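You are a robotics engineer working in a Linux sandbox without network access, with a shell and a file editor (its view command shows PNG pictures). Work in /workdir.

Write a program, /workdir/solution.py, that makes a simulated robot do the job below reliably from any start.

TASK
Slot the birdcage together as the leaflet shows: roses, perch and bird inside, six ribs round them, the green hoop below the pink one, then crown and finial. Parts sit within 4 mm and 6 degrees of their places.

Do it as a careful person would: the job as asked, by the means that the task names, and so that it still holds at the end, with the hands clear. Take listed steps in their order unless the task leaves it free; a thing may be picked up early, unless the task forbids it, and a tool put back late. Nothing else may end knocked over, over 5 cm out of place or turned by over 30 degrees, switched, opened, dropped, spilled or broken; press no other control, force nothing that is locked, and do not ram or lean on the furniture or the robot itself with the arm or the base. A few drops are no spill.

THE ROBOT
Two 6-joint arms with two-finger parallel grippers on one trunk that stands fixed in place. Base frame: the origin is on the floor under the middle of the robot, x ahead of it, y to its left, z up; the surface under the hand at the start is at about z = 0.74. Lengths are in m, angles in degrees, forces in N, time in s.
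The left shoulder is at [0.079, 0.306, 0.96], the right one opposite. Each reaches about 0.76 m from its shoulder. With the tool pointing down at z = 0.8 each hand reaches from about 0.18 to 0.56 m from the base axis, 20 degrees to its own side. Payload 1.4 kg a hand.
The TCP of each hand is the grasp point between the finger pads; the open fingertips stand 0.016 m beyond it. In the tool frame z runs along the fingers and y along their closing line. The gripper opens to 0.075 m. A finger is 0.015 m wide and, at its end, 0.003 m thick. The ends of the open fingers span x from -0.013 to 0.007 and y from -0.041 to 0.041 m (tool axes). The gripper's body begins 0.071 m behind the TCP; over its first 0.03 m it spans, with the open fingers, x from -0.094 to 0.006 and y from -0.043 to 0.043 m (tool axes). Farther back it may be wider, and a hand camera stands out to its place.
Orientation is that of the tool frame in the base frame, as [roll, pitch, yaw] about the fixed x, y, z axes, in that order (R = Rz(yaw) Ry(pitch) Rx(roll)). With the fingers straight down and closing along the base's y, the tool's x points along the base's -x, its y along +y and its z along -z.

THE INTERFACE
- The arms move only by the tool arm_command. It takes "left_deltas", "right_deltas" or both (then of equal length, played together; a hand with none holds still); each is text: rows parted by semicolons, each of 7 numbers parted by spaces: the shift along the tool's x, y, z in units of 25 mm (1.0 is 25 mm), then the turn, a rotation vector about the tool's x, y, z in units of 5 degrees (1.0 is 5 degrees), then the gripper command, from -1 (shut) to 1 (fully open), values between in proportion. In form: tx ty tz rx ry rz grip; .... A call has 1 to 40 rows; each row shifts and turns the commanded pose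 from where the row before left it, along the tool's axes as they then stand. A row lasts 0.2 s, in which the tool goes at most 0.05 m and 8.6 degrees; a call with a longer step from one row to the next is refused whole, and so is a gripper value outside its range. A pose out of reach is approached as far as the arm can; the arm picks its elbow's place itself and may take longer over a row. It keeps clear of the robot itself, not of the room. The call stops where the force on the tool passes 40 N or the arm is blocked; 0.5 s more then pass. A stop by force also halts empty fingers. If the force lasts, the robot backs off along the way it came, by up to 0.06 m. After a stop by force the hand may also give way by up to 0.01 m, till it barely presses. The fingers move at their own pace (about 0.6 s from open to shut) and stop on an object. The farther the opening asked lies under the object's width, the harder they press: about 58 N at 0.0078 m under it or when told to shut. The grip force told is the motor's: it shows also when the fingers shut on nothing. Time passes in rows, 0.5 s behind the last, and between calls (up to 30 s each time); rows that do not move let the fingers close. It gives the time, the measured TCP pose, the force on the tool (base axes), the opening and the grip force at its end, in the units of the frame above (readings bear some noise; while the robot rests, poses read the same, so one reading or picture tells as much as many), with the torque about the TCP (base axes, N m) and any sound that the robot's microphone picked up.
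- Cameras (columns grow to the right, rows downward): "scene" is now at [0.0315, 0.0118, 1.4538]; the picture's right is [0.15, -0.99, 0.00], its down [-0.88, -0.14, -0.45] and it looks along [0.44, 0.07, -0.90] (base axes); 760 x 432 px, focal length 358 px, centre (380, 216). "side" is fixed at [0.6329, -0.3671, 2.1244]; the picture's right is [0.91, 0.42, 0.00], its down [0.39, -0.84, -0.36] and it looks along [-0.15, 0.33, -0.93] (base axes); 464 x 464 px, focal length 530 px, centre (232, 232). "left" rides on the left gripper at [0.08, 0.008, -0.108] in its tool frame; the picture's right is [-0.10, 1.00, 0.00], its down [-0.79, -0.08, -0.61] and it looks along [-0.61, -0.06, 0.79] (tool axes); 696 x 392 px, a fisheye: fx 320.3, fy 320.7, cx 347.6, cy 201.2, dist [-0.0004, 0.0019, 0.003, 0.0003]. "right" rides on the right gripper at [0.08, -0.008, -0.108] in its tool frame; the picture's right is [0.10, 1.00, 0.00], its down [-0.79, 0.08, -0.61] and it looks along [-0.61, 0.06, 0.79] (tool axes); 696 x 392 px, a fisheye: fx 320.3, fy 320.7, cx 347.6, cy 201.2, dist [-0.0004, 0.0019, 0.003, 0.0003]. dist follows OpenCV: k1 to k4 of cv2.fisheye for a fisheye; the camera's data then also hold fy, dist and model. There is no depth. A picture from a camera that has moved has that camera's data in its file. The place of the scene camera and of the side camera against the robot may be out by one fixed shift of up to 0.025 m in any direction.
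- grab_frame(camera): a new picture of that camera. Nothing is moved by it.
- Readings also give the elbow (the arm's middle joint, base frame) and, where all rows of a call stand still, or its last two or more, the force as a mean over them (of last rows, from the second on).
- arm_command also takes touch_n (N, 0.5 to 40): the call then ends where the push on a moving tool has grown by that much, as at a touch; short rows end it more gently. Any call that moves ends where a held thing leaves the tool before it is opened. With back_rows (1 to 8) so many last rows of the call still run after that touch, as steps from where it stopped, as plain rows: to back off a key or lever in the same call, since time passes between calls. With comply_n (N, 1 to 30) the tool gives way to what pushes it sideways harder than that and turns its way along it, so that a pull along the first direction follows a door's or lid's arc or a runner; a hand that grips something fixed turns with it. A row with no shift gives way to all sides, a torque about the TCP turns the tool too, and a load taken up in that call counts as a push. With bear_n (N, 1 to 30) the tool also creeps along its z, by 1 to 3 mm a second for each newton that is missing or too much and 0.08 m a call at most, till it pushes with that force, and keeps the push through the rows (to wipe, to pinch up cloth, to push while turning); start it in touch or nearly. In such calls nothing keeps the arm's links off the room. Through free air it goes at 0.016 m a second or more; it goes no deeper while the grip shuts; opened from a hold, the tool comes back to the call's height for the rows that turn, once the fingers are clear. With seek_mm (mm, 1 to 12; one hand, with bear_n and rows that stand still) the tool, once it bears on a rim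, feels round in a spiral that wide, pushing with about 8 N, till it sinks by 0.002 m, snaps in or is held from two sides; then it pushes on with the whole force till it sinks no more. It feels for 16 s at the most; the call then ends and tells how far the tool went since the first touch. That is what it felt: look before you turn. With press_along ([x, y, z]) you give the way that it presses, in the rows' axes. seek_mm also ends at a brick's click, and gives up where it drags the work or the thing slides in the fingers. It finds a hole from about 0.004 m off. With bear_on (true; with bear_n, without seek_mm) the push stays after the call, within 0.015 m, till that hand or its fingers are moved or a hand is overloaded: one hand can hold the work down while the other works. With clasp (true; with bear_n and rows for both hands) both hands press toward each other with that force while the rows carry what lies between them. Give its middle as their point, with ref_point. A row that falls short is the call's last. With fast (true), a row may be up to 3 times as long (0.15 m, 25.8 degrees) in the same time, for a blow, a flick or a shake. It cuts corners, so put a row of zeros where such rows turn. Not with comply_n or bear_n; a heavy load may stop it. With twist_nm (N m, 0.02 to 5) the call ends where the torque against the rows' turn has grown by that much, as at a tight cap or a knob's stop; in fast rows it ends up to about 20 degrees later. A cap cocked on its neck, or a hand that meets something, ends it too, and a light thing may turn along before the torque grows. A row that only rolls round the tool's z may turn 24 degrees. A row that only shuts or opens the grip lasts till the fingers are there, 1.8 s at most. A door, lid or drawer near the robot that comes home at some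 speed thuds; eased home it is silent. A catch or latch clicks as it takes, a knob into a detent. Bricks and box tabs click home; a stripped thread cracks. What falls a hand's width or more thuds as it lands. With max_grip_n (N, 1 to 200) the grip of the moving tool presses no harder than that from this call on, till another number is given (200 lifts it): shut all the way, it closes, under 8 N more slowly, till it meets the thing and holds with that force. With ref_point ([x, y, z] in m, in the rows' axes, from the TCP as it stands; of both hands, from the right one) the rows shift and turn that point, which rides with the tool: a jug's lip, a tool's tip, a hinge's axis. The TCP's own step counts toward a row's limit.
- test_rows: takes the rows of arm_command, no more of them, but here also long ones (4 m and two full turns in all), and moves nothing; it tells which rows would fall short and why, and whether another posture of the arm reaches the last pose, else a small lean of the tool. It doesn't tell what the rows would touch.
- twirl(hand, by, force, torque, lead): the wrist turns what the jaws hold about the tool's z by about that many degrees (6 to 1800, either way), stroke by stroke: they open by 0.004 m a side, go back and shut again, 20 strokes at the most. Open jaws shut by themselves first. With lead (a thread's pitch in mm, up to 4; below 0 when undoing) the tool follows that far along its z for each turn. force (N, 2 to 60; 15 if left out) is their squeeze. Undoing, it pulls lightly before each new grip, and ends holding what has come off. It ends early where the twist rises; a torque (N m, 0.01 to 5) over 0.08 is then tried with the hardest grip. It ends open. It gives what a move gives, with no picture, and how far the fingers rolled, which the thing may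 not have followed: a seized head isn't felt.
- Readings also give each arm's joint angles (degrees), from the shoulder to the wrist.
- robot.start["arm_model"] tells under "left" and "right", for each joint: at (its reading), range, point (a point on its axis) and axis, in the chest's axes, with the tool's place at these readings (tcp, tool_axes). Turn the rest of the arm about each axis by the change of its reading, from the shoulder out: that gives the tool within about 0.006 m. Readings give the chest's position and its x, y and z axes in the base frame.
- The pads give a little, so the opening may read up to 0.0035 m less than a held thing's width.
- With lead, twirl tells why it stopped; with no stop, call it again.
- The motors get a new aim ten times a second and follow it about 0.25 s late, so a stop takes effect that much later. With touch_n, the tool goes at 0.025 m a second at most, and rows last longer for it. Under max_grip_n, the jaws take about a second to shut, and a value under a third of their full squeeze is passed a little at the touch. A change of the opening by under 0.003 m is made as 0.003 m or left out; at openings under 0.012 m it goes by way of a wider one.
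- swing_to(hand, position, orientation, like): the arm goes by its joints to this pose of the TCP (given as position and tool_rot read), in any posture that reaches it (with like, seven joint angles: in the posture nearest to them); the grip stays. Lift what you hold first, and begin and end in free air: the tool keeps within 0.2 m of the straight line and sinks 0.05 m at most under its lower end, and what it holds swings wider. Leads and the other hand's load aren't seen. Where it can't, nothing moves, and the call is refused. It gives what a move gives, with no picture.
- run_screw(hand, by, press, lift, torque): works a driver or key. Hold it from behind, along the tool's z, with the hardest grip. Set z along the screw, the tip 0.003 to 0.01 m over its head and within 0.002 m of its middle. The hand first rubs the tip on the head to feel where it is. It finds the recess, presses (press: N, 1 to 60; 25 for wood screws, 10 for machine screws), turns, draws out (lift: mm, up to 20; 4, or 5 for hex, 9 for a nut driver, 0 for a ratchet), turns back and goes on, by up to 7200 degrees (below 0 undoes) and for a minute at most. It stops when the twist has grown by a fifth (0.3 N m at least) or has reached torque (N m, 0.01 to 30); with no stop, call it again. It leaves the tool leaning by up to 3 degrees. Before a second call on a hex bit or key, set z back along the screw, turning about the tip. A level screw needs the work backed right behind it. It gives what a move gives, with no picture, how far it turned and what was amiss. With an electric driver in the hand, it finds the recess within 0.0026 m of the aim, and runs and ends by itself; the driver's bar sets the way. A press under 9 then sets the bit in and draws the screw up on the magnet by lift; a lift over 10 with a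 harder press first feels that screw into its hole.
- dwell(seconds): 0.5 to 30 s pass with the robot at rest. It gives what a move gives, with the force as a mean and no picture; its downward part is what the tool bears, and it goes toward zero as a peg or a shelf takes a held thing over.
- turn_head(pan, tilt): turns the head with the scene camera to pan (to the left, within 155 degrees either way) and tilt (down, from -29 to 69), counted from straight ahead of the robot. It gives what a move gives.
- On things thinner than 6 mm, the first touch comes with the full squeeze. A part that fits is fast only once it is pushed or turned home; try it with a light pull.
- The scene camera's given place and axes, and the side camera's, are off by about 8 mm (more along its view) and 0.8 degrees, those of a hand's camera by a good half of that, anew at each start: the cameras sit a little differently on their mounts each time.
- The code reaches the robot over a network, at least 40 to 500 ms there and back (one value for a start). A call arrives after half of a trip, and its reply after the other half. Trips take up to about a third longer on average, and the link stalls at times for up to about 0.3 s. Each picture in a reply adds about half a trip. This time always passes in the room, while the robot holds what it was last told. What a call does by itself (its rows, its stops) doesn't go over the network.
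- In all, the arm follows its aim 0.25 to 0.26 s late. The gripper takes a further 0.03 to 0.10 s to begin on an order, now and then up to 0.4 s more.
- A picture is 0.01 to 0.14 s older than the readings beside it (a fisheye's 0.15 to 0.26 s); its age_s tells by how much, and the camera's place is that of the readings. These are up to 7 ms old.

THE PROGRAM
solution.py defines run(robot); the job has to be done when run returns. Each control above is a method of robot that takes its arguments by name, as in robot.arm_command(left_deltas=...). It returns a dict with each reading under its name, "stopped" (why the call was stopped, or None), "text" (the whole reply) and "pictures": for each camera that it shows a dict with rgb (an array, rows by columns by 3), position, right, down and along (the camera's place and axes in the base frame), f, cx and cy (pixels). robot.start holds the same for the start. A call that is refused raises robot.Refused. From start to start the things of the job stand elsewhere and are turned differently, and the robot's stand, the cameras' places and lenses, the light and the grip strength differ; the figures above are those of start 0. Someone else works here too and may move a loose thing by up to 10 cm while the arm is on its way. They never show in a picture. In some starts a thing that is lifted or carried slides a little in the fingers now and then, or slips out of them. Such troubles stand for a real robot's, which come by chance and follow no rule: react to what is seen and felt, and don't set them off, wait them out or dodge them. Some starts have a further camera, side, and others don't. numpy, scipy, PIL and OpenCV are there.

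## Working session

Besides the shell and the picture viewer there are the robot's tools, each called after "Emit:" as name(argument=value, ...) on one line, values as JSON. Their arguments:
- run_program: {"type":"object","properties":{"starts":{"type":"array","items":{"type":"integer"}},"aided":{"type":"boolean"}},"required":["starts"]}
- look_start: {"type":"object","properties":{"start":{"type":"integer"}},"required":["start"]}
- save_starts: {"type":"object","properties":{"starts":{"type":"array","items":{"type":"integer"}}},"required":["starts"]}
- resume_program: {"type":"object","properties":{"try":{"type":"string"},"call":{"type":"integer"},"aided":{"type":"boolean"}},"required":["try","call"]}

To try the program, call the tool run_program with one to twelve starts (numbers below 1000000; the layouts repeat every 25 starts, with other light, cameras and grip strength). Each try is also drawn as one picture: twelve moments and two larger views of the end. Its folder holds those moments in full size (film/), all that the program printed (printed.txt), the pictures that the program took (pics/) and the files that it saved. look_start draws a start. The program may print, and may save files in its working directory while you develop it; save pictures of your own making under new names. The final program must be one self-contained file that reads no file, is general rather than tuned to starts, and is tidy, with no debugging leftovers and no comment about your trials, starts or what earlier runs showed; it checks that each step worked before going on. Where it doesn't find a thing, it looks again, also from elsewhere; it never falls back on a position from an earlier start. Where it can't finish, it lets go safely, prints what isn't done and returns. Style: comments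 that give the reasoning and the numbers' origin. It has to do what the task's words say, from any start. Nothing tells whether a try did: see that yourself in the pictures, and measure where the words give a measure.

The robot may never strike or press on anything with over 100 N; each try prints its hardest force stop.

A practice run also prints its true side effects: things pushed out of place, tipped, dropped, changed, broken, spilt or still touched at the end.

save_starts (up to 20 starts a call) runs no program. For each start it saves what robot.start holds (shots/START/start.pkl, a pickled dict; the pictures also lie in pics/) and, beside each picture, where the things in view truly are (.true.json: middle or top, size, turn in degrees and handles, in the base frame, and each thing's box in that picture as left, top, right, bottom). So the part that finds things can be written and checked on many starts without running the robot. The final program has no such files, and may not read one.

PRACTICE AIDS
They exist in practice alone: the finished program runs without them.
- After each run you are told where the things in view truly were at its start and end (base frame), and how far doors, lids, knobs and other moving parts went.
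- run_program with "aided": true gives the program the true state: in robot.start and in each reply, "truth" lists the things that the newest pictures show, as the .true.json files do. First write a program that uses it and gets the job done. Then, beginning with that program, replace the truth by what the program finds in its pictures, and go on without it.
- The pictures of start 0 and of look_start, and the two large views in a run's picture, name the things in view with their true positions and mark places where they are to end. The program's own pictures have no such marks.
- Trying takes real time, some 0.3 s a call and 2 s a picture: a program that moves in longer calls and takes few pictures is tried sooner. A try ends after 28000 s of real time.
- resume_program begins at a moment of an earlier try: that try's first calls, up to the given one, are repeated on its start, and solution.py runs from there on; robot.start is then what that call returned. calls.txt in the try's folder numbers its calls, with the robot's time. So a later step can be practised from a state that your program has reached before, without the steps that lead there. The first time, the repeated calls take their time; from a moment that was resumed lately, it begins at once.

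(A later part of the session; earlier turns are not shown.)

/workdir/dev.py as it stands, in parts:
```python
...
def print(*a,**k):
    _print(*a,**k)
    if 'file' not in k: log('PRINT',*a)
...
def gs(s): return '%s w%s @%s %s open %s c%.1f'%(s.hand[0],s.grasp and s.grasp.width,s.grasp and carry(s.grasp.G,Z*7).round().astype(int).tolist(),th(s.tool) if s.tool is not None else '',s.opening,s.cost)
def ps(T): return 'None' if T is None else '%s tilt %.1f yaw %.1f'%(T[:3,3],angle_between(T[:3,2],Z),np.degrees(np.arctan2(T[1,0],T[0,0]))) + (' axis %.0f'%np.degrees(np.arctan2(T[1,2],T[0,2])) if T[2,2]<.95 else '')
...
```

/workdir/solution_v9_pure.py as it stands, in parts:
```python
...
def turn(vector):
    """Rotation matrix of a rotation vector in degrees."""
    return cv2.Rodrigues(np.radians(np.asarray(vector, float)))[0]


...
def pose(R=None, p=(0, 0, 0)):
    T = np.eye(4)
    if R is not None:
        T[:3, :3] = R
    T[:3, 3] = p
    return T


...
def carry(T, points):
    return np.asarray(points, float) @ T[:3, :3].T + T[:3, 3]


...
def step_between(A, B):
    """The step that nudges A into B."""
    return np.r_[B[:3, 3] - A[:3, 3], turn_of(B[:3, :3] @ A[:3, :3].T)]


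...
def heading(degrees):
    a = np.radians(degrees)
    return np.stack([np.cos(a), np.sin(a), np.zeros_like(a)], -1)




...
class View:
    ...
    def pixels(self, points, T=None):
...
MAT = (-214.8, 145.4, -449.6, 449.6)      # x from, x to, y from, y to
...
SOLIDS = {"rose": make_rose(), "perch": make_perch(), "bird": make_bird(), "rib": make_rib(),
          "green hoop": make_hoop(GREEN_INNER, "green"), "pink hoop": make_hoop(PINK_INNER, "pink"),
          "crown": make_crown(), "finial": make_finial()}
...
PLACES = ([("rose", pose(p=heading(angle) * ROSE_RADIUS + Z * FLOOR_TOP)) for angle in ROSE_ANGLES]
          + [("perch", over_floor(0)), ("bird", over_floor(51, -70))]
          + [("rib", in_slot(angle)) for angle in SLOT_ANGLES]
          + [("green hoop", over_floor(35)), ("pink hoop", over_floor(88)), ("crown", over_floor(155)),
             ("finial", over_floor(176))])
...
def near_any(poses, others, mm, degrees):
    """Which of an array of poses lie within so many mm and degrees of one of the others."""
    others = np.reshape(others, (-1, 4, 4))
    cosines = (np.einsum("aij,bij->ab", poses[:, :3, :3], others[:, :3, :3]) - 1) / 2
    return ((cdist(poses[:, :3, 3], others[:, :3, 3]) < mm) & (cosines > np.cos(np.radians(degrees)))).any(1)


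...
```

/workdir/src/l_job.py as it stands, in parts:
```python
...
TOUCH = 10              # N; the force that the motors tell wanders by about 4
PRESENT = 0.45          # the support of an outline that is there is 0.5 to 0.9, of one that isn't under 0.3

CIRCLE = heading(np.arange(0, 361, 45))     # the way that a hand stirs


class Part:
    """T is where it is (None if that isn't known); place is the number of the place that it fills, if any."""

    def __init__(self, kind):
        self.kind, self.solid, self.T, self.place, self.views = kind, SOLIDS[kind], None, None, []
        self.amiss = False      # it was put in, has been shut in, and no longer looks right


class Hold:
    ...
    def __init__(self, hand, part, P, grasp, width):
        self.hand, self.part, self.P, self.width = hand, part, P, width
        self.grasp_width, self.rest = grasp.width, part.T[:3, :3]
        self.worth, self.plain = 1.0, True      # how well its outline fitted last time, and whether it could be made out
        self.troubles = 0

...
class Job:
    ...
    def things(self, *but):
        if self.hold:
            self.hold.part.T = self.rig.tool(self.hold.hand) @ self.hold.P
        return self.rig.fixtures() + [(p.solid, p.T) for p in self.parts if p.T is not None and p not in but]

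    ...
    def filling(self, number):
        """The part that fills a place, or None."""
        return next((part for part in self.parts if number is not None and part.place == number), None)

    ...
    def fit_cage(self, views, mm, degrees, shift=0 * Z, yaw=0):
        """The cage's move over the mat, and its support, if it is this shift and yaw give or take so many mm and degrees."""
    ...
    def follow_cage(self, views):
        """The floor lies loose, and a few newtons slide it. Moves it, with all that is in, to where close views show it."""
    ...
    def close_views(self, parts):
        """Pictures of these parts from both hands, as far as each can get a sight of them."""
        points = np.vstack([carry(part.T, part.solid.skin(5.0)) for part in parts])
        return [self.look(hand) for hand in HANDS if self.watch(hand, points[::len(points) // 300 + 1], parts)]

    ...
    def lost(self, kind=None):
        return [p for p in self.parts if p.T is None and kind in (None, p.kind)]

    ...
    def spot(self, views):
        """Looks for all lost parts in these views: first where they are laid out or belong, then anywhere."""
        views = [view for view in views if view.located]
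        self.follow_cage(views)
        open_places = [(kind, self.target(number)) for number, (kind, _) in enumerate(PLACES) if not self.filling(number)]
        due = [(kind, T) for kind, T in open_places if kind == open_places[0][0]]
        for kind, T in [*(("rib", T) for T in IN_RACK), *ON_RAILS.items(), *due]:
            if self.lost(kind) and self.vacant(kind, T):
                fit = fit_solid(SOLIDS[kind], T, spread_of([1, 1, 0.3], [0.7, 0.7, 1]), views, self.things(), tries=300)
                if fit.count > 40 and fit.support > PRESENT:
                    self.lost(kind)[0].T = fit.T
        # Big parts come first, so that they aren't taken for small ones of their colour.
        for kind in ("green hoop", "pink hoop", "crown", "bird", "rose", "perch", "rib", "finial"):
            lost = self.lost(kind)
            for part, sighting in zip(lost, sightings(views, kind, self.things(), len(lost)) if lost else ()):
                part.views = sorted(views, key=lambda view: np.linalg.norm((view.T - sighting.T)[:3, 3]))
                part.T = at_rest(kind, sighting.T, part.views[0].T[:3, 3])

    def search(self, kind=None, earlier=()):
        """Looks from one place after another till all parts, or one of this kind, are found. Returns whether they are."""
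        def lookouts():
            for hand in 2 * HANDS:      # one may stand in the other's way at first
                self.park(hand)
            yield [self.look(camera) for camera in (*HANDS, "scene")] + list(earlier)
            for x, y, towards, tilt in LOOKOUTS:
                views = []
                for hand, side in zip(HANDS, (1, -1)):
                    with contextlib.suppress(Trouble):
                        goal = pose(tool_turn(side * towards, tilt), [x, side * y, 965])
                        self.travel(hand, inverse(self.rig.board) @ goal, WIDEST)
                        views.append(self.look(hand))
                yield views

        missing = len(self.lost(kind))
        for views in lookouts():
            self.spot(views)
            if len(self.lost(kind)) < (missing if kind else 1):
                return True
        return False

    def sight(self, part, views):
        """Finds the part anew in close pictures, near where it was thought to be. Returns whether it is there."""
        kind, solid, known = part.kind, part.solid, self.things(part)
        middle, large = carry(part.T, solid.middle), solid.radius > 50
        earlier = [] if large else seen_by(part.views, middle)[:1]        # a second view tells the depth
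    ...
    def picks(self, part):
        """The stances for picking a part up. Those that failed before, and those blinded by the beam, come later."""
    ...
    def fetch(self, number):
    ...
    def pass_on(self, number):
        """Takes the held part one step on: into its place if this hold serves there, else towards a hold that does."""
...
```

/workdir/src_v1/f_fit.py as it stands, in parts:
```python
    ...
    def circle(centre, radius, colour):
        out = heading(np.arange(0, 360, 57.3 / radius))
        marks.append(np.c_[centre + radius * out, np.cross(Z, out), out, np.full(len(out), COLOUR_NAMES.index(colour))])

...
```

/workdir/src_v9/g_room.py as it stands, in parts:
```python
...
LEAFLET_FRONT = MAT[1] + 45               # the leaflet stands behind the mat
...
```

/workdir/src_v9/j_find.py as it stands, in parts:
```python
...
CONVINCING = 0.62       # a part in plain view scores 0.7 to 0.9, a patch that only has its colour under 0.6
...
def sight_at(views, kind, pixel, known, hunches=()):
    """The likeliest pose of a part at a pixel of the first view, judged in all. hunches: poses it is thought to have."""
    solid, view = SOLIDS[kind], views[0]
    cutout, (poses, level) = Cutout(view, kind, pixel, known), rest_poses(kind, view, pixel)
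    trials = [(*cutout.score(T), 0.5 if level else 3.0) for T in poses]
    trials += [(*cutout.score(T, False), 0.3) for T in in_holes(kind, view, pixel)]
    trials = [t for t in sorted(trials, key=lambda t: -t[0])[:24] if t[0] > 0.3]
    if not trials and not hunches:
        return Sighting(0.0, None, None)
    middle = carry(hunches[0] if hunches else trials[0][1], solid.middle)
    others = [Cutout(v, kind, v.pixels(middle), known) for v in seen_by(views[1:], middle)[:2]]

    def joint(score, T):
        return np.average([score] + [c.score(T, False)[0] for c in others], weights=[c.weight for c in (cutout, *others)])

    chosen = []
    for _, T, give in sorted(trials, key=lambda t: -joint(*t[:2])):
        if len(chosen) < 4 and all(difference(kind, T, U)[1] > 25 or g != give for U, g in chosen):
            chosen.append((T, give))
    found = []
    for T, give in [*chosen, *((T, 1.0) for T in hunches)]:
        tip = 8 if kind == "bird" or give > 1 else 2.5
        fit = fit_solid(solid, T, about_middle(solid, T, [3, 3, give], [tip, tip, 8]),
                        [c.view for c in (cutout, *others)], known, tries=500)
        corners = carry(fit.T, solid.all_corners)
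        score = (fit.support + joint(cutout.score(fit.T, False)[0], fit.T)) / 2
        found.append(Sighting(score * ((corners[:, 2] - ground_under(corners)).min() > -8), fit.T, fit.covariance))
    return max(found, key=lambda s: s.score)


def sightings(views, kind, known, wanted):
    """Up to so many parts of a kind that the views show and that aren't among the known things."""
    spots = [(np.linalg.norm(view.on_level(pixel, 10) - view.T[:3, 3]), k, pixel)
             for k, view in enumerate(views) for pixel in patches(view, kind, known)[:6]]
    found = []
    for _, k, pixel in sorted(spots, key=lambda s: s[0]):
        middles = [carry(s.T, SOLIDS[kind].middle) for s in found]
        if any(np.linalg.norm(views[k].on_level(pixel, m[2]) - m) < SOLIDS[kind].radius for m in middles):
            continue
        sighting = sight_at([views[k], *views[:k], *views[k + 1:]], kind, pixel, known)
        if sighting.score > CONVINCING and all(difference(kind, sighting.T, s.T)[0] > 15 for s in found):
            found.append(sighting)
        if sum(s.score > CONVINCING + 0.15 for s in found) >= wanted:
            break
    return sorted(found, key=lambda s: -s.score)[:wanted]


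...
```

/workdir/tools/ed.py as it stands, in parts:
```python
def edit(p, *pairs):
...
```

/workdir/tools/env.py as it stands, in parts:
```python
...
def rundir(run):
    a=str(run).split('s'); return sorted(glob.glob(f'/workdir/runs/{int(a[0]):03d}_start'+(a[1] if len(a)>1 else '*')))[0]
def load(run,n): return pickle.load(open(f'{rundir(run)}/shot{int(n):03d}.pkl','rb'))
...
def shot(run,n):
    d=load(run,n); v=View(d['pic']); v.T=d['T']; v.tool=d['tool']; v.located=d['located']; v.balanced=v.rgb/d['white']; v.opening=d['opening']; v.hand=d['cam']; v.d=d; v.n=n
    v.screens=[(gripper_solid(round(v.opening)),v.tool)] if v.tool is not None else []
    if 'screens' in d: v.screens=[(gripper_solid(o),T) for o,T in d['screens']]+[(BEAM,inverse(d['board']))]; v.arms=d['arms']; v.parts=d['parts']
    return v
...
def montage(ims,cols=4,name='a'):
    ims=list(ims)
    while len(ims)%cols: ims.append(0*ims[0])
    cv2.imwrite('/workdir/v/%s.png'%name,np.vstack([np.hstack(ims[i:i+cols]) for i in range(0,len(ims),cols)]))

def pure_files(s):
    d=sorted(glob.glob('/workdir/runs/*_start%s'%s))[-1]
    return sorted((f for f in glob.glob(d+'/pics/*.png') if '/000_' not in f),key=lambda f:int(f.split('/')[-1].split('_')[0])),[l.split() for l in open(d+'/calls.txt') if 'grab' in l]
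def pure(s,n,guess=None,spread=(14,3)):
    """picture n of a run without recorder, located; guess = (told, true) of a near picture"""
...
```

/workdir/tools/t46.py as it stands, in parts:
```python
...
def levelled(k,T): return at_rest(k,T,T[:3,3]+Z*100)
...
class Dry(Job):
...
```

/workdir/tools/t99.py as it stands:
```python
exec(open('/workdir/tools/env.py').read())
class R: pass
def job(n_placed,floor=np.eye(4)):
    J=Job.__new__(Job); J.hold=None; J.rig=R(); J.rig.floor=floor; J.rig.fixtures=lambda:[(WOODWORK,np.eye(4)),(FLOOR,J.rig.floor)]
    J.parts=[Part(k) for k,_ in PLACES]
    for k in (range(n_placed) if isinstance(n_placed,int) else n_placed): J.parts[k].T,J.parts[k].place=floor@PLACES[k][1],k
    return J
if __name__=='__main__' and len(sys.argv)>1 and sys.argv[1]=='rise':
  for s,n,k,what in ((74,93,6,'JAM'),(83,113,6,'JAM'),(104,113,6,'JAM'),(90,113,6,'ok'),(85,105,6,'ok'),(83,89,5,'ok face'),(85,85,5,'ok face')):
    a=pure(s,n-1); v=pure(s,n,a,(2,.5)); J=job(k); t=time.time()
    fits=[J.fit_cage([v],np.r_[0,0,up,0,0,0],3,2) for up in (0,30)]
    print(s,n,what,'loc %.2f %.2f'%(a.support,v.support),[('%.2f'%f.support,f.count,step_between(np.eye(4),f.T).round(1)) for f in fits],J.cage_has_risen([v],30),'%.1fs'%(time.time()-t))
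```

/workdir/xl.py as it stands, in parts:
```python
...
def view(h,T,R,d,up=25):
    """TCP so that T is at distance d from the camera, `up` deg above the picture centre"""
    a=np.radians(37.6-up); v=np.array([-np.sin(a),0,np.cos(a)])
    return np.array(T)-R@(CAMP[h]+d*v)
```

View /workdir/v/a.png

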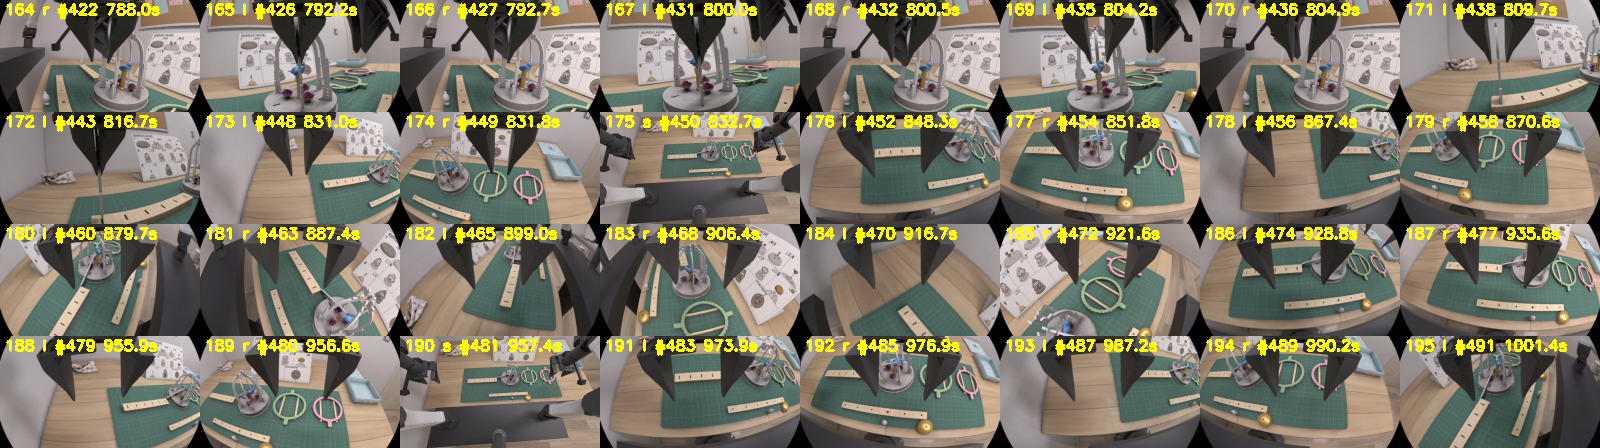

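```bash
cd /workdir; export OMP_NUM_THREADS=1 OPENBLAS_NUM_THREADS=1; cat > /tmp/e3.py <<'E'
exec(open('/workdir/tools/ed.py').read())
edit('src/j_find.py',
('''    """Up to so many parts of a kind that the views show and that aren't among the known things."""''',
 '''    """Up to so many parts of a kind that the views show and that aren't among the known things; and the doubtful ones."""'''),
("    found = []\n    for _, k, pixel in sorted(spots","    found, doubtful = [], []\n    for _, k, pixel in sorted(spots"),
('''            found.append(sighting)
        if sum(''','''            found.append(sighting)
        elif 0.4 < sighting.score <= CONVINCING:
            doubtful.append(sighting)
        if sum('''),
("    return sorted(found, key=lambda s: -s.score)[:wanted]\n","    return sorted(found, key=lambda s: -s.score)[:wanted], doubtful\n"))
edit('src/l_job.py',
("under 0.3\n\nCIRCLE = heading(np.arange(0, 361, 45))     # the way that a hand stirs\n","under 0.3\nCIRCLE = heading(np.arange(0, 361, 45))     # the way that a hand stirs\n"),
('''    def __init__(self, kind):
        self.kind, self.solid, self.T, self.place, self.views = kind, SOLIDS[kind], None, None, []''','''    def __init__(self, kind, T=None):
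        self.kind, self.solid, self.T, self.place, self.views = kind, SOLIDS[kind], T, None, []'''),
('''        """Looks for all lost parts in these views: first where they are laid out or belong, then anywhere."""
        views = [view for view in views if view.located]
''','''        """Looks for all lost parts in these views: first where they are laid out or belong, then anywhere.

        Returns what may be one of them, as pairs of a score and a Part."""
        views, hunches = [view for view in views if view.located], []
'''),
('''            for part, sighting in zip(lost, sightings(views, kind, self.things(), len(lost)) if lost else ()):
''','''            found, doubtful = sightings(views, kind, self.things(), len(lost)) if lost else ((), ())
            hunches += [(sighting.score, Part(kind, sighting.T)) for sighting in doubtful]
            for part, sighting in zip(lost, found):
'''),
('''part.views[0].T[:3, 3])

    def search(''','''part.views[0].T[:3, 3])
        return hunches

    def search('''),
('''                yield views

        missing = len(self.lost(kind))
        for views in lookouts():
            self.spot(views)
''','''                yield views
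            # Far off, a part has too few pixels to be sure of, so the hands go up to what looked most like it.
            visited = []
            for _, ghost in sorted(hunches, key=lambda hunch: -hunch[0]):
                fresh = len(visited) < 3 and not near_any(ghost.T[None], visited, 50, 180)[0]
                if fresh and kind in (None, ghost.kind) and self.lost(ghost.kind):
                    visited.append(ghost.T)
                    yield self.close_views([ghost])

        missing, hunches = len(self.lost(kind)), []
        for views in lookouts():
            hunches += self.spot(views)
'''))
E
python /tmp/e3.py; grep -n "sightings(" tools/*.py dev.py | head; sed -n 90,130p dev.py
cat > tools/t102.py <<'E'
import sys
__name__='x'
exec(open('/workdir/tools/t46.py').read())
for n in (3,2,7):
    DICE=np.random.default_rng(n); J=Dry(n)
    for k in range(4): J.parts[k].T,J.parts[k].place=PLACES[k][1],k
    B=J.parts[4]; B.T=pose(turn(Z*111)@turn(X*-105),[143,43,8.6]); print(ps(B.T),carry(B.T,B.solid.middle))
    g=Part('bird',B.T); T=B.T; B.T=None; print('close views',[(v.T[:3,3].round(),np.linalg.norm(v.T[:3,3]-T[:3,3]).round()) for v in J.close_views([g])]); B.T=levelled('bird',T)
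    print([gs(s) for s in J.picks(B)[:3]])
    try:
        J.fetch(4)
        for _ in range(4):
            if J.hold: J.pass_on(4)
            elif not J.filling(4): J.fetch(4)
    except Trouble as t: print('TROUBLE',t)
    print('\nplaced',J.filling(4) is not None)
E
time python tools/t102.py
```

```text
tools/t25.py:10:        G=sightings(V,kind,known,n); o=kind[:5]
tools/t93.py:7:    kn=known(v,*loose); t=time.time(); f=sightings(vs,'rib',kn,2)
    n=next((k for k in range(len(PLACES)) if not J.filling(k)),0); tip=carry(T,-Z*ENTRY[kind]*(kind in PEG_DEPTH or kind=='rib'))-J.target(n)[:3,3]
    log('   =measure sup %.2f dP %s'%(h.worth,step_between(P,h.P)),'tip %s h %.1f lean %s'%(tip[:2],T[2,3]-J.target(n)[2,3],(turn_of(swing(Z,T[:3,2]))[:2] if kind in ROUND else min((step_between(J.target(n)@t,T)[3:] for t in twins(kind)),key=np.linalg.norm))) if np.hypot(*tip[:2])<25 else ps(T))
    return r
Job.measure=measure
_fc=Job.follow_cage
def follow_cage(J,v):
    f=J.rig.floor; _fc(J,v)
    if J.rig.floor is not f: log('   CAGE MOVED',ps(J.rig.floor))
Job.follow_cage=follow_cage
_gr=grow_route
def grow_route(*a):
    r=_gr(*a); log('   RRT',r and len(r),r and '%.0f deg'%np.abs(np.diff(r,axis=0)).max(1).sum()); return r
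wrap('push',lambda J,h:h)
wrap('verify',None,lambda J,r,p,n,v:'%s off %s'%(p.kind,np.round(difference(p.kind,J.target(n),p.T),1)))
3 {'left': array([-0., -1., -1., -1., -1.,  8.]), 'right': array([-0.,  0., -2., -1., -1.,  1.])}
[143.   43.    8.6] tilt 105.0 yaw 111.0 [131.34  38.52   5.25]
close views [(array([-67.,  91.,  89.]), np.float64(230.0)), (array([  -7., -197.,  192.]), np.float64(337.0))]
['r w23 @[10,-4,21] 41/3/r-5 o29 c9.2']

3 bird t12/0s: PICK b r w23 @[10,-4,21] 41/3/r-5 o29 c9.2 [RRT 3 78 0s] -> in 65/-13/r4 o41 c7.9 PICK b r w53 @[0,-2,21] 46/-33/r-7 o71 c2.2 -> in 47/10/r-7 o71 c1.0 
placed True
2 {'left': array([ 1., -1.,  3., -3.,  0., -1.]), 'right': array([-0.,  1., -3.,  3., -0.,  1.])}
[143.   43.    8.6] tilt 105.0 yaw 111.0 [131.34  38.52   5.25]
close views [(array([-46.,  85., 130.]), np.float64(228.0)), (array([  -7., -197.,  192.]), np.float64(337.0))]
['r w23 @[10,-5,19] 26/-9/r-4 o41 c4.4', 'r w2 @[-25,-5,18] 39/68/r-6 o20 c4.7', 'r w34 @[-3,-5,8] 15/21/r0 o52 c4.9']

2 bird t12/0s: PICK b l w34 @[1,-4,9] 35/-38/r-5 o52 c6.3 [RRT 3 49 0s] -> meet 7.3 55/-39/r-4 r w53 @[0,-2,22] 29/92/r5 o71 c4.7 [RRT 3 97 0s] -> in 18/-9/r-3 o71 c1.3 
placed True
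7 {'left': array([-0., -2.,  2.,  0., -1., -2.]), 'right': array([ 0.,  1., -3.,  2.,  1., -3.])}
[143.   43.    8.6] tilt 105.0 yaw 111.0 [131.34  38.52   5.25]
close views [(array([-22.,  79.,  70.]), np.float64(180.0)), (array([  65., -202.,  109.]), np.float64(276.0))]
['r w23 @[10,-5,19] 26/-9/r-4 o41 c4.4', 'r w34 @[-3,-5,8] 15/21/r0 o52 c4.5', 'r w34 @[1,-4,9] 35/-38/r-5 o52 c6.0']

7 bird t12/1s: PICK b r w23 @[11,-4,20] 40/-20/r-6 o33 c7.3 [RRT 3 91 0s] [RRT 4 128 0s] -> in 74/-11/r4 o41 c9.0 PICK b r w22 @[1,0,14] 15/50/r-3 o40 c1.4 -> in 15/110/r-3 o40 c1.9 
placed True
real	0m20.564s
user	0m18.058s
sys	0m2.466s
```

```bash
cd /workdir; export OMP_NUM_THREADS=1 OPENBLAS_NUM_THREADS=1; cat > tools/t103.py <<'E'
exec(open('/workdir/tools/t99.py').read())
def show(T): return (T[:2,3].round(1),round(np.degrees(np.arctan2(T[1,0],T[0,0])),1))
# true moves: the floor stands turned by 60 (ribs in its slots 30,-90,-150,150,90) before the last rib arrives
for s,pairs in ((74,[(143,144),(147,148),(149,150),(152,153),(156,157)]),(83,[(161,162),(165,166),(167,168)]),(104,[(165,166),(169,170),(173,174),(183,184)])):
    for pr in pairs:
        J=job([0,1,2,3,4,5,7,8,9,10],pose(turn(Z*60))); V=[pure(s,n) for n in pr]; V=[v for v in V if v.support>.58]; t=time.time()
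        J.follow_cage(V); print(s,pr,len(V),show(J.rig.floor),'support after %.2f'%J.fit_cage(V,1,1)[1],'%.1fs'%(time.time()-t),flush=True)
# false moves: all pictures of a good run
import glob
ns=sorted(int(f[-7:-4]) for f in glob.glob(rundir('23s93')+'/shot*.pkl')); bad=0; t=time.time(); slow=0
for n in ns[::3]:
    v=shot('23s93',n); J=job(0,v.d['floor'])
    for p,(k,T,pl) in zip(J.parts,v.parts): p.T,p.place=T,pl
    t1=time.time(); J.follow_cage([v]); slow+=time.time()-t1>2.5; d=step_between(v.d['floor'],J.rig.floor)
    if np.abs(d).max()>1.5: print(n,v.hand,d.round(1))
print(len(ns[::3]),'views','slow',slow,time.time()-t)
E
time python tools/t103.py
```

```text
Traceback (most recent call last):
  File "/workdir/tools/t103.py", line 6, in <module>
    J=job([0,1,2,3,4,5,7,8,9,10],pose(turn(Z*60))); V=[pure(s,n) for n in pr]; V=[v for v in V if v.support>.58]; t=time.time()
                                                       ~~~~^^^^^
  File "<string>", line 58, in pure
IndexError: list index out of range

real	0m4.295s
user	0m4.095s
sys	0m0.126s
```

```bash
cd /workdir; export OMP_NUM_THREADS=1 OPENBLAS_NUM_THREADS=1; sed -i "s|d=sorted(glob.glob('/workdir/runs/\*_start%s'%s))\[-1\]|d=[x for x in sorted(glob.glob('/workdir/runs/*_start%s'%s)) if x[14:17] not in('025','026','027')][-1]|" tools/env.py; sed -i 's/turn(X\*-105)/turn(X*105)/' tools/t102.py; (python tools/t102.py > /tmp/o102 2>&1 &); time python tools/t103.py; cat /tmp/o102
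```

```text
74 (143, 144) 2 (array([1.9, 0.9]), np.float64(61.9)) support after 0.69 0.5s
74 (147, 148) 1 (array([  3.1, -15.3]), np.float64(59.3)) support after 0.70 0.6s
74 (149, 150) 1 (array([  3.1, -37.7]), np.float64(55.4)) support after 0.67 2.5s
74 (152, 153) 1 (array([  3.4, -38.1]), np.float64(55.0)) support after 0.70 2.5s
74 (156, 157) 2 (array([ 17.7, -36.3]), np.float64(46.2)) support after 0.67 5.0s
83 (161, 162) 2 (array([2.2, 1.3]), np.float64(61.0)) support after 0.73 0.6s
83 (165, 166) 2 (array([ 2.1, -0.9]), np.float64(61.5)) support after 0.70 0.8s
83 (167, 168) 2 (array([  1.7, -15. ]), np.float64(60.7)) support after 0.71 0.6s
104 (165, 166) 2 (array([2.2, 1.5]), np.float64(61.0)) support after 0.70 0.5s
104 (169, 170) 1 (array([1.9, 2. ]), np.float64(60.9)) support after 0.63 0.3s
104 (173, 174) 1 (array([-9.4,  0.6]), np.float64(68.2)) support after 0.64 2.3s
104 (183, 184) 2 (array([-22.8,  -1.6]), np.float64(77.5)) support after 0.68 4.1s
77 views slow 0 25.00844383239746
3 {'left': array([-0., -1., -1., -1., -1.,  8.]), 'right': array([-0.,  0., -2., -1., -1.,  1.])}
[143.   43.    8.6] tilt 105.0 yaw 111.0 [154.66  47.48   5.25]
close views [(array([-93.,  49., 109.]), np.float64(256.0)), (array([   7., -154.,  101.]), np.float64(257.0))]
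[]

3 bird t12/1s: TROUBLE neither hand can get at the bird

placed False
2 {'left': array([ 1., -1.,  3., -3.,  0., -1.]), 'right': array([-0.,  1., -3.,  3., -0.,  1.])}
[143.   43.    8.6] tilt 105.0 yaw 111.0 [154.66  47.48   5.25]
close views [(array([-18.,  96., 130.]), np.float64(208.0)), (array([  21., -186.,  192.]), np.float64(318.0))]
[]

2 bird t12/1s: TROUBLE neither hand can get at the bird

placed False
7 {'left': array([-0., -2.,  2.,  0., -1., -2.]), 'right': array([ 0.,  1., -3.,  2.,  1., -3.])}
[143.   43.    8.6] tilt 105.0 yaw 111.0 [154.66  47.48   5.25]
close views [(array([-18.,  96., 130.]), np.float64(208.0)), (array([  21., -186.,  192.]), np.float64(318.0))]
[]

7 bird t11/1s: TROUBLE neither hand can get at the bird

placed False
real	0m57.078s
user	0m55.938s
sys	0m0.476s
```

```bash
cd /workdir; export OMP_NUM_THREADS=1 OPENBLAS_NUM_THREADS=1; cat src/g_room.py | sed -n 1,135p; python - <<'E'
import json,glob
for s in (0,3,7,12,19):
    seen=set()
    for f in sorted(glob.glob(f'/workdir/shots/{s}/pics/*.true.json')):
        for t in json.load(open(f))['things']:
            if ('leaf' in t['name'] or 'board' in t['name']) and t['name'] not in seen: seen.add(t['name']); print(s,{k:v for k,v in t.items() if k!='box'})
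E
```

```text
# ----------------------------------------------------------------------------------------------
# Clearance. An arm is a set of balls; what stands around is a cloud of surface points.
# ----------------------------------------------------------------------------------------------

CAMERA_RADIUS = 22


@functools.lru_cache(256)
def gripper_balls(opening):
    """Centres in the tool's frame and radii, for the fingers, the body, the camera and its stalk."""
    balls, z = [], 14.8
    while z > -62:
        back, thick = (np.interp(-z, -FINGER[:, 0], FINGER[:, k]) for k in (1, 2))
        r = thick / 2
        count = int((FINGER_FRONT - back - thick) / max(4, 1.4 * r)) + 2
        balls += [(x, side * (opening / 2 + r), z, r)
                  for x in np.linspace(FINGER_FRONT - r, back + r, count) for side in (-1, 1)]
        z -= max(3.5, 1.3 * r)
    balls += [(x, y, -75, 16) for x in (-8, -30, -52, -76) for y in (-35, -12, 12, 35)]
    balls += [(-44, 0, z, 32) for z in (-105, -130, -155, -180)]
    balls += [(x, 0, -120, 10) for x in (0, 15, 30, 45, 60)] + [(82, y, -110, CAMERA_RADIUS) for y in (-6, 6)]
    balls = np.array(balls)
    return balls[:, :3], balls[:, 3]


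OUTERMOST = np.array([[0, 0, 14, 0], [82, 0, -110, CAMERA_RADIUS], [-44, 0, -180, 32],
                      *([x, y, -75, 16] for x in (-8, -76) for y in (-35, 35))], float)


def place_all(poses, points):
    return points @ np.swapaxes(poses[:, :3, :3], 1, 2) + poses[:, None, :3, 3]


def arm_balls(hand, board, poses, opening, load=None):
    """The whole arm's balls in the board's frame, for an array of tool poses. load: a solid and its pose in the tool."""
    points, axes, _ = chain(hand, joints_for(hand, board @ poses)[0])
    shoulder, elbow, wrist, fork = points[:, 1], points[:, 2], points[:, 3], points[:, 4]
    links = np.stack([shoulder + s * (elbow - shoulder) for s in (0.4, 0.7, 1)]
                     + [elbow + s * (wrist - elbow) for s in (0.2, 0.4, 0.6, 0.8, 1)]
                     + [fork + out * axes[:, 4] for out in (35, 62)], 1)               # the wrist's yaw motor
    centres, radii = gripper_balls(round(opening))
    if load is not None:
        skin = carry(load[1], load[0].skin(5.0))
        centres, radii = np.r_[centres, skin], np.r_[radii, np.zeros(len(skin))]
    return (np.concatenate([place_all(poses, centres), carry(inverse(board), links)], 1),
            np.r_[radii, 48, 48, 52, 48, 45, 45, 42, 42, 38, 42])


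def gaps_to_arm(centres, radii, other_arm):
    """The gap from each ball of each row to another arm's balls.

    The robot refuses to bring two arms' links, which are the balls over 35 mm, within some 30 mm of each other."""
    others, sizes = other_arm
    links, their_links = radii > 35, sizes > 35
    apart = (cdist(centres.reshape(-1, 3), others) - sizes).reshape(*centres.shape[:2], -1)
    return np.minimum(apart[..., their_links].min(-1) - 30 * links, apart[..., ~their_links].min(-1) - 8 * links) - radii


BEAM_FRONT, BEAM_Z = 165, (790, 856)      # base frame: the beam that both arms stand on, as their cameras see it
BEAM = Solid([(block([-50, BEAM_FRONT], [-450, 450], BEAM_Z), "dark")])
LEAFLET_FRONT = MAT[1] + 45               # the leaflet stands behind the mat


class Room:
    """What a hand has to keep clear of: things as (solid, pose) pairs, and perhaps the other arm's balls."""

    CUBE, CUBES, CORNER = 5, (140, 280, 70), np.array([-400, -700, -30])

    def __init__(self, board, things, other_arm=None):
        self.board, self.other_arm = board, other_arm
        self.tree = cKDTree(np.vstack([np.zeros((0, 3))] + [carry(T, solid.skin()) for solid, T in things]),
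                            leafsize=32, balanced_tree=False, compact_nodes=False)
        self.field = np.zeros(self.CUBES, np.float32)         # distances from the cubes' middles, filled in as needed

    def _distance(self, points, slack=0.0):
        return np.minimum(self.tree.query(points, eps=slack, distance_upper_bound=95)[0], 95)

    def _rough_distance(self, points):
        cubes = np.clip(((points - self.CORNER) / self.CUBE).astype(int), 0, np.array(self.CUBES) - 1)
        index = np.ravel_multi_index(np.moveaxis(cubes, -1, 0), self.CUBES)
        new = np.unique(index[self.field.flat[index] == 0])
        middles = (np.transpose(np.unravel_index(new, self.CUBES)) + 0.5) * self.CUBE + self.CORNER
        self.field.flat[new] = self._distance(middles, 0.15)
        return self.field.flat[index]

    def ball_gaps(self, centres, radii, exact_under=None):
        """The gap round each ball of each row. It is exact for the row's nearest balls, or else under exact_under."""
        gap = self._rough_distance(centres) - radii
        near = gap < (np.minimum(gap.min(1, keepdims=True), 25) if exact_under is None else exact_under) + self.CUBE
        gap[near] = self._distance(centres[near]) - radii[np.nonzero(near)[1]]
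        # It does no harm if a fingertip or a load grazes the mat, so for them it counts as a little lower.
        gap = np.minimum(gap, centres[..., 2] - ground_under(centres) - radii + 2.5 * (radii < 3))
        gap = np.minimum(gap, np.maximum(LEAFLET_FRONT - centres[..., 0], centres[..., 2] - 350) - radii)
        x, _, z = np.moveaxis(carry(self.board, centres), -1, 0)
        # The robot refuses to bring a gripper within some 13 mm of the beam; the cameras' balls hold 5 of these already.
        beam = np.hypot(np.maximum(x - BEAM_FRONT, 0), z - np.clip(z, *BEAM_Z)) - np.where(radii == CAMERA_RADIUS, 8, 13)
        gap = np.minimum(gap, beam - radii)
        return gap if self.other_arm is None or not len(gap) else np.minimum(gap, gaps_to_arm(centres, radii, self.other_arm))

    def gaps(self, centres, radii):
        """The least gap for each row of balls; gaps over 30 mm aren't told apart."""
        return np.minimum(self.ball_gaps(centres, radii).min(1), 30)

    def roughly_clear(self, poses, margin):
        """A quick first sieve for tool poses, by the gripper's outermost balls alone."""
        return self.gaps(place_all(poses, OUTERMOST[:, :3]), OUTERMOST[:, 3]) > margin

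    def clearance(self, hand, poses, opening, load=None):
        """For each tool pose the least gap round the arm and its load."""
        return self.gaps(*arm_balls(hand, self.board, poses, opening, load)) if len(poses) else np.zeros(0)

    def outer_clearance(self, hand, poses):
        """The same for all that lies behind the fingers, whose balls are the larger ones."""
        if not len(poses):
            return np.zeros(0)
        centres, radii = arm_balls(hand, self.board, poses, 0)
        return self.gaps(centres[:, radii > 15], radii[radii > 15])


def straight(A, B, step=10.0):
    """Poses on the straight way from A to B, without A."""
    change = step_between(A, B)
    count = int(max(np.linalg.norm(change[:3]) / step, np.linalg.norm(change[3:]) / 3)) + 1
    return np.array([nudged(A, change * k / count) for k in range(1, count + 1)])


def evenly(a, b):
    """Postures at most 2 degrees apart that turn each joint evenly from a to b, without a."""
    count = int(np.abs(b - a).max() / 2) + 1
    return a + np.arange(1, count + 1)[:, None] / count * (b - a)


def grow_route(starts, goals, free):
    """Postures from one of the starts to one of the goals with free(a, b) between each two, or None.

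0 {'name': 'teal craft board', 'centre': [0.4, 0.07, 0.753], 'size': [0.9, 0.36, 0.026], 'yaw': -90.0, 'tilt': 0, 'foot_top_z': [0.74, 0.766]}
3 {'name': 'teal craft board', 'centre': [0.5, -0.08, 0.753], 'size': [0.9, 0.36, 0.026], 'yaw': -90.0, 'tilt': 0, 'foot_top_z': [0.74, 0.766]}
7 {'name': 'teal craft board', 'centre': [0.4, -0.13, 0.753], 'size': [0.9, 0.36, 0.026], 'yaw': -90.0, 'tilt': 0, 'foot_top_z': [0.74, 0.766]}
12 {'name': 'teal craft board', 'centre': [0.4, -0.13, 0.753], 'size': [0.9, 0.36, 0.026], 'yaw': -90.0, 'tilt': 0, 'foot_top_z': [0.74, 0.766]}
19 {'name': 'teal craft board', 'centre': [0.5, 0.02, 0.753], 'size': [0.9, 0.36, 0.026], 'yaw': -90.0, 'tilt': 0, 'foot_top_z': [0.74, 0.766]}
```

```bash
cd /workdir; export OMP_NUM_THREADS=1 OPENBLAS_NUM_THREADS=1; cat > tools/t104.py <<'E'
exec(open('/workdir/tools/env.py').read())
ims=[]
for s,n in ((78,70),(78,74),(74,96),(74,150),(83,162),(104,170),(90,77),(85,87),(82,183),(91,60),(72,60),(77,60)):
    v=pure(s,n); im=np.uint8(255*(v.rgb[:,:,::-1]/255.)**.8).copy()
    for x0,lean,col in ((190,0,(0,0,255)),(205,20,(0,255,0))):
        for y in (-170,170):
            P=np.array([[x0+(z+6)*np.tan(np.radians(lean)),y,z] for z in range(-6,260,8)]+[[x0,yy,-6] for yy in range(-170,171,10)],float)
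            for p in v.pixels(P):
                if np.abs(p).max()<2000: cv2.circle(im,tuple(np.int32(p)),1,col,-1)
    im=cv2.resize(im[::-1,::-1],(533,300)).copy(); cv2.putText(im,'%d %d %.2f'%(s,n,v.support),(3,13),0,.5,(0,255,255),1); ims.append(im)
montage(ims,3)
E
python tools/t104.py
```

```text
(no output)
```

View /workdir/v/a.png

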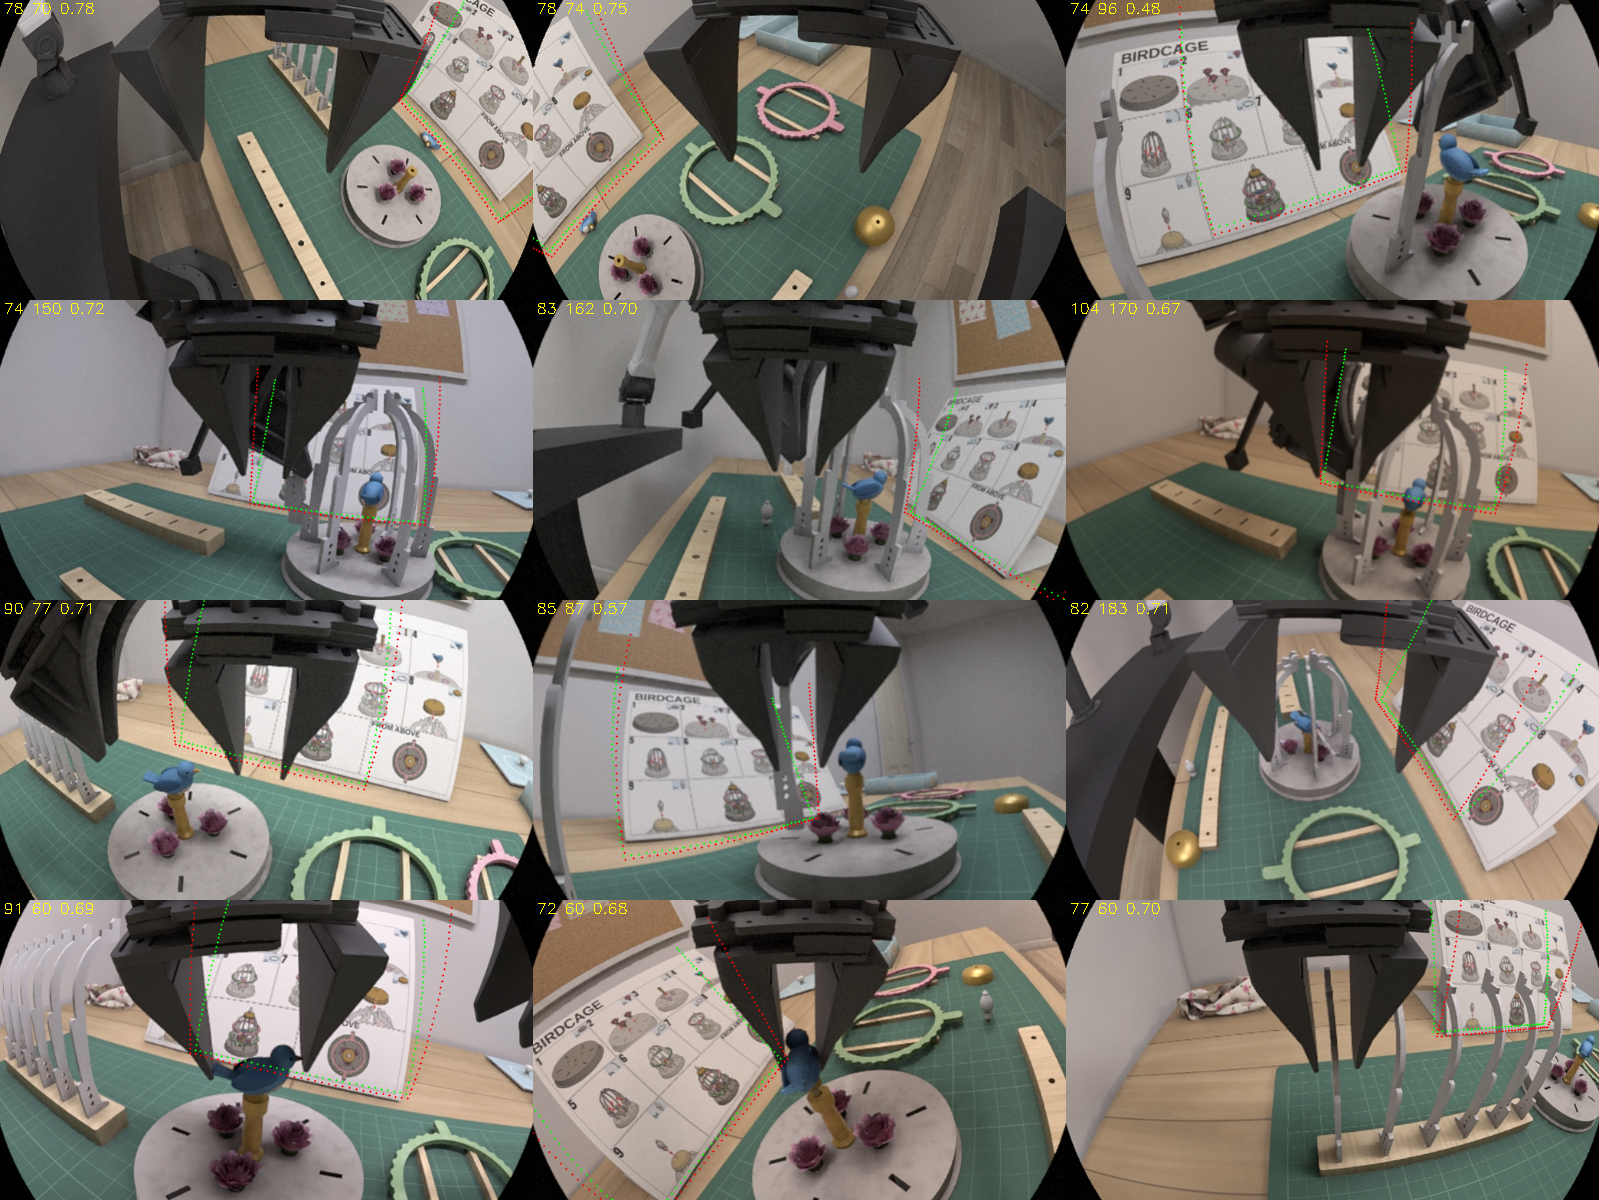

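```bash
cd /workdir; export OMP_NUM_THREADS=1 OPENBLAS_NUM_THREADS=1; python tools/t46.py 24 8 > /tmp/d_old 2>&1 & 
cd /workdir; sleep 8; cat > /tmp/e4.py <<'E'
exec(open('/workdir/tools/ed.py').read())
edit('src/g_room.py',
("LEAFLET_FRONT = MAT[1] + 45               # the leaflet stands behind the mat\n","LEAFLET_FRONT, LEAFLET_LEAN = MAT[1] + 48, 0.25     # on the safe side: it stands 55 mm behind the mat and leans 20 degrees\n"),
("        gap = np.minimum(gap, np.maximum(LEAFLET_FRONT - centres[..., 0], centres[..., 2] - 350) - radii)\n",
 "        leaflet = LEAFLET_FRONT + LEAFLET_LEAN * centres[..., 2] - centres[..., 0]\n        gap = np.minimum(gap, np.maximum(leaflet, centres[..., 2] - 350) - radii)\n"))
E
python /tmp/e4.py; python tools/t102.py; python tools/t46.py 24 8 > /tmp/d_new 2>&1; wait; cut -c1-250 /tmp/d_old; echo; diff <(sed 's/ t[0-9]*\/[0-9]*s//' /tmp/d_old) <(sed 's/ t[0-9]*\/[0-9]*s//' /tmp/d_new) | grep '^>' | cut -c1-250
```

```text
3 {'left': array([-0., -1., -1., -1., -1.,  8.]), 'right': array([-0.,  0., -2., -1., -1.,  1.])}
[143.   43.    8.6] tilt 105.0 yaw 111.0 [154.66  47.48   5.25]
close views [(array([-93.,  49., 109.]), np.float64(256.0)), (array([   7., -154.,  101.]), np.float64(257.0))]
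[]

3 bird t12/2s: TROUBLE neither hand can get at the bird

placed False
2 {'left': array([ 1., -1.,  3., -3.,  0., -1.]), 'right': array([-0.,  1., -3.,  3., -0.,  1.])}
[143.   43.    8.6] tilt 105.0 yaw 111.0 [154.66  47.48   5.25]
[RRT 4 83 0s] close views [(array([ 35., 119., 101.]), np.float64(161.0)), (array([  92., -192.,  109.]), np.float64(260.0))]
['r w53 @[1,3,18] 31/-1/r-5 o71 c11.8']

2 bird t13/2s: PICK b r w53 @[1,3,18] 31/-1/r-5 o71 c11.8 [RRT 3 101 1s] -> meet 6.5 75/61/r-5 l w22 @[-4,0,18] 68/-89/r8 o40 c1.8 -> in 31/-71/r-5 o40 c1.4 
placed True
7 {'left': array([-0., -2.,  2.,  0., -1., -2.]), 'right': array([ 0.,  1., -3.,  2.,  1., -3.])}
[143.   43.    8.6] tilt 105.0 yaw 111.0 [154.66  47.48   5.25]
close views [(array([ 5., 89., 70.]), np.float64(158.0)), (array([  92., -192.,  109.]), np.float64(260.0))]
['r w53 @[1,3,18] 31/-1/r-5 o71 c8.8']

7 bird t12/1s: PICK b r w53 @[1,3,18] 31/-1/r-5 o71 c8.8 [RRT 3 102 1s] -> meet 6.7 75/61/r-5 l w22 @[-3,0,14] 71/-91/r8 o40 c1.9 -> in 30/-70/r-5 o40 c1.9 
placed True
24 {'left': array([-0.,  0., -0., -1.,  2., -3.]), 'right': array([ 1.,  1., -1.,  2.,  1., -2.])}

24 rose t3/0s: PICK r r w27 @[-2,0,16] 40/0/r-6 o45 c1.2 -> in 39/59/r-6 o45 c1.5 
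24 rose t29/3s: PICK r r w27 @[-2,0,17] 20/15/r-3 o45 c1.3 -> in 18/20/r-3 o45 c2.3 
24 rose t57/7s: PICK r l w27 @[-2,0,16] 40/0/r-6 o45 c1.7 -> in 37/-13/r-6 o45 c2.0 
24 perch t84/9s: PICK p r w16 @[-4,0,47] 13/144/r2 o34 c2.4 -> in 70/45/r-9 o34 c1.2 
24 bird t117/13s: PICK b l w23 @[7,5,18] 14/-93/r-1 o41 c3.2 -> meet 8.6 75/-80/r-5 r w53 @[0,-2,22] 53/86/r-8 o71 c4.5 -> in 31/5/r-5 o71 c1.1 
24 rib t169/19s: PICK r l w4 @[3,0,74] 75/0/r-10 o22 c1.9 -> meet 6.5 75/-80/r-10 r w4 @[-8,0,120] 45/100/r-7 o22 c2.7 -> in 47/29/r-7 o22 c1.8 
24 rib t215/23s: PICK r r w4 @[1,0,45] 60/0/r-9 o22 c1.1 -> in 60/89/r-9 o22 c10.3 PICK r r w14 @[1,-1,73] 60/0/r-9 o32 c2.6 -> in 60/60/r-9 o32 c1.5 
24 rib t284/30s: PICK r r w4 @[1,0,45] 60/0/r-9 o22 c1.1 -> in 58/90/r-9 o22 c1.1 
24 rib t320/32s: PICK r r w4 @[1,0,45] 60/0/r-9 o22 c2.0 [RRT 3 142 0s] -> in 59/30/r-9 o22 c1.0 
24 rib t354/33s: PICK r l w4 @[1,0,45] 60/0/r-9 o22 c1.1 -> in 57/-29/r-8 o22 c1.0 
24 rib t383/35s: PICK r l w4 @[1,0,45] 60/0/r-9 o22 c0.9 -> in 62/-90/r-9 o22 c1.2 
24 green  t409/36s: PICK g r w14 @[-95,0,4] 45/0/r-7 o32 c2.3 -> in 44/1/r-7 o32 c1.0 
24 pink h t436/37s: PICK p r w14 @[-89,0,5] 35/0/r-6 o32 c2.2 -> in 36/1/r-6 o32 c1.0 
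24 crown t461/37s: PICK c r w55 @[-3,0,12] 30/45/r-5 o73 c2.8 -> in 26/30/r-4 o73 c2.2 
24 finial t484/39s: PICK f r w16 @[-1,0,13] 50/-75/r-8 o34 c1.2 -> in 50/75/r-8 o34 c2.2 
24 DONE 15/15 clock 519 calls 233 rows 1667 pics 176 cpu 40
8 {'left': array([-2., -2.,  2., -2.,  2.,  3.]), 'right': array([-0., -2.,  7., -7.,  1., -0.])}

8 rose t4/0s: PICK r r w27 @[-2,0,16] 40/0/r-6 o45 c1.2 -> in 39/77/r-6 o45 c1.9 
8 rose t31/1s: PICK r r w27 @[-2,0,16] 40/45/r-6 o45 c1.2 -> in 43/73/r-7 o45 c1.9 
8 rose t61/3s: PICK r r w27 @[-2,0,16] 40/120/r-6 o45 c1.4 -> in 42/-45/r-7 o45 c2.0 
8 perch t93/4s: PICK f l w16 @[-1,0,13] 50/-105/r-8 o34 c1.5 -> down 47/-75/r-7 PICK p l w16 @[-4,0,47] 26/58/r3 o34 c2.0 -> in 72/-27/r-10 o34 c1.7 
8 bird t138/5s: PICK b r w23 @[8,2,14] 22/106/r2 o41 c4.3 -> meet 9.7 75/80/r-5 l w53 @[0,-2,21] 70/-101/r9 o71 c4.4 -> in 64/16/r-9 o71 c1.1 
8 rib t198/8s: PICK r r w4 @[1,0,70] 45/0/r-7 o22 c1.1 [RRT 3 76 0s] -> in 47/90/r-7 o22 c7.8 PICK r l w4 @[1,0,96] 75/-90/r-10 o22 c1.2 -> in 76/30/r-10 o22 c5.1 [RRT 4 128 0s] 
8 rib t268/11s: PICK r r w4 @[1,0,70] 45/0/r-7 o22 c1.1 [RRT None None 1s] [HALF] [RRT 3 100 0s] -> in 45/89/r-7 o22 c10.1 [RRT 3 130 0s] PICK r r w14 @[1,-1,73] 60/0/r-9 o32 c2.6 -> in 59/60/r-9 o32 c1.4 
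8 rib t339/17s: PICK r r w4 @[1,0,45] 60/0/r-9 o22 c1.1 -> in 61/90/r-9 o22 c1.2 [RRT 4 140 0s] 
8 rib t374/19s: PICK r r w4 @[-6,0,96] 75/0/r-10 o22 c1.5 [RRT 3 158 0s] -> in 74/30/r-10 o22 c4.2 
8 rib t410/21s: PICK r l w4 @[1,0,70] 45/0/r-7 o22 c1.1 -> in 46/-30/r-7 o22 c1.1 
8 rib t441/22s: PICK r l w4 @[1,0,70] 45/0/r-7 o22 c0.9 -> in 47/-90/r-7 o22 c1.1 
8 green  t467/23s: PICK g r w14 @[-97,0,7] 40/0/r-6 o32 c2.3 -> in 40/0/r-6 o32 c1.2 
8 pink h t504/24s: PICK p r w14 @[-89,0,5] 35/0/r-6 o32 c2.2 -> in 36/-1/r-6 o32 c1.0 
8 crown t529/25s: PICK c r w55 @[-3,0,12] 30/-75/r-5 o73 c3.1 -> in 29/31/r-5 o73 c1.5 
8 finial t560/27s: PICK f l w16 @[-1,0,13] 50/0/r-8 o34 c1.1 -> in 51/-74/r-8 o34 c2.0 
8 DONE 15/15 clock 600 calls 253 rows 1990 pics 186 cpu 28

> 24 DONE 15/15 clock 519 calls 233 rows 1667 pics 176 cpu 24
> 8 rib: PICK r r w4 @[1,0,45] 60/0/r-9 o22 c1.1 -> in 61/90/r-9 o22 c1.2 [RRT 4 140 1s] 
> 8 DONE 15/15 clock 600 calls 253 rows 1990 pics 186 cpu 40
```

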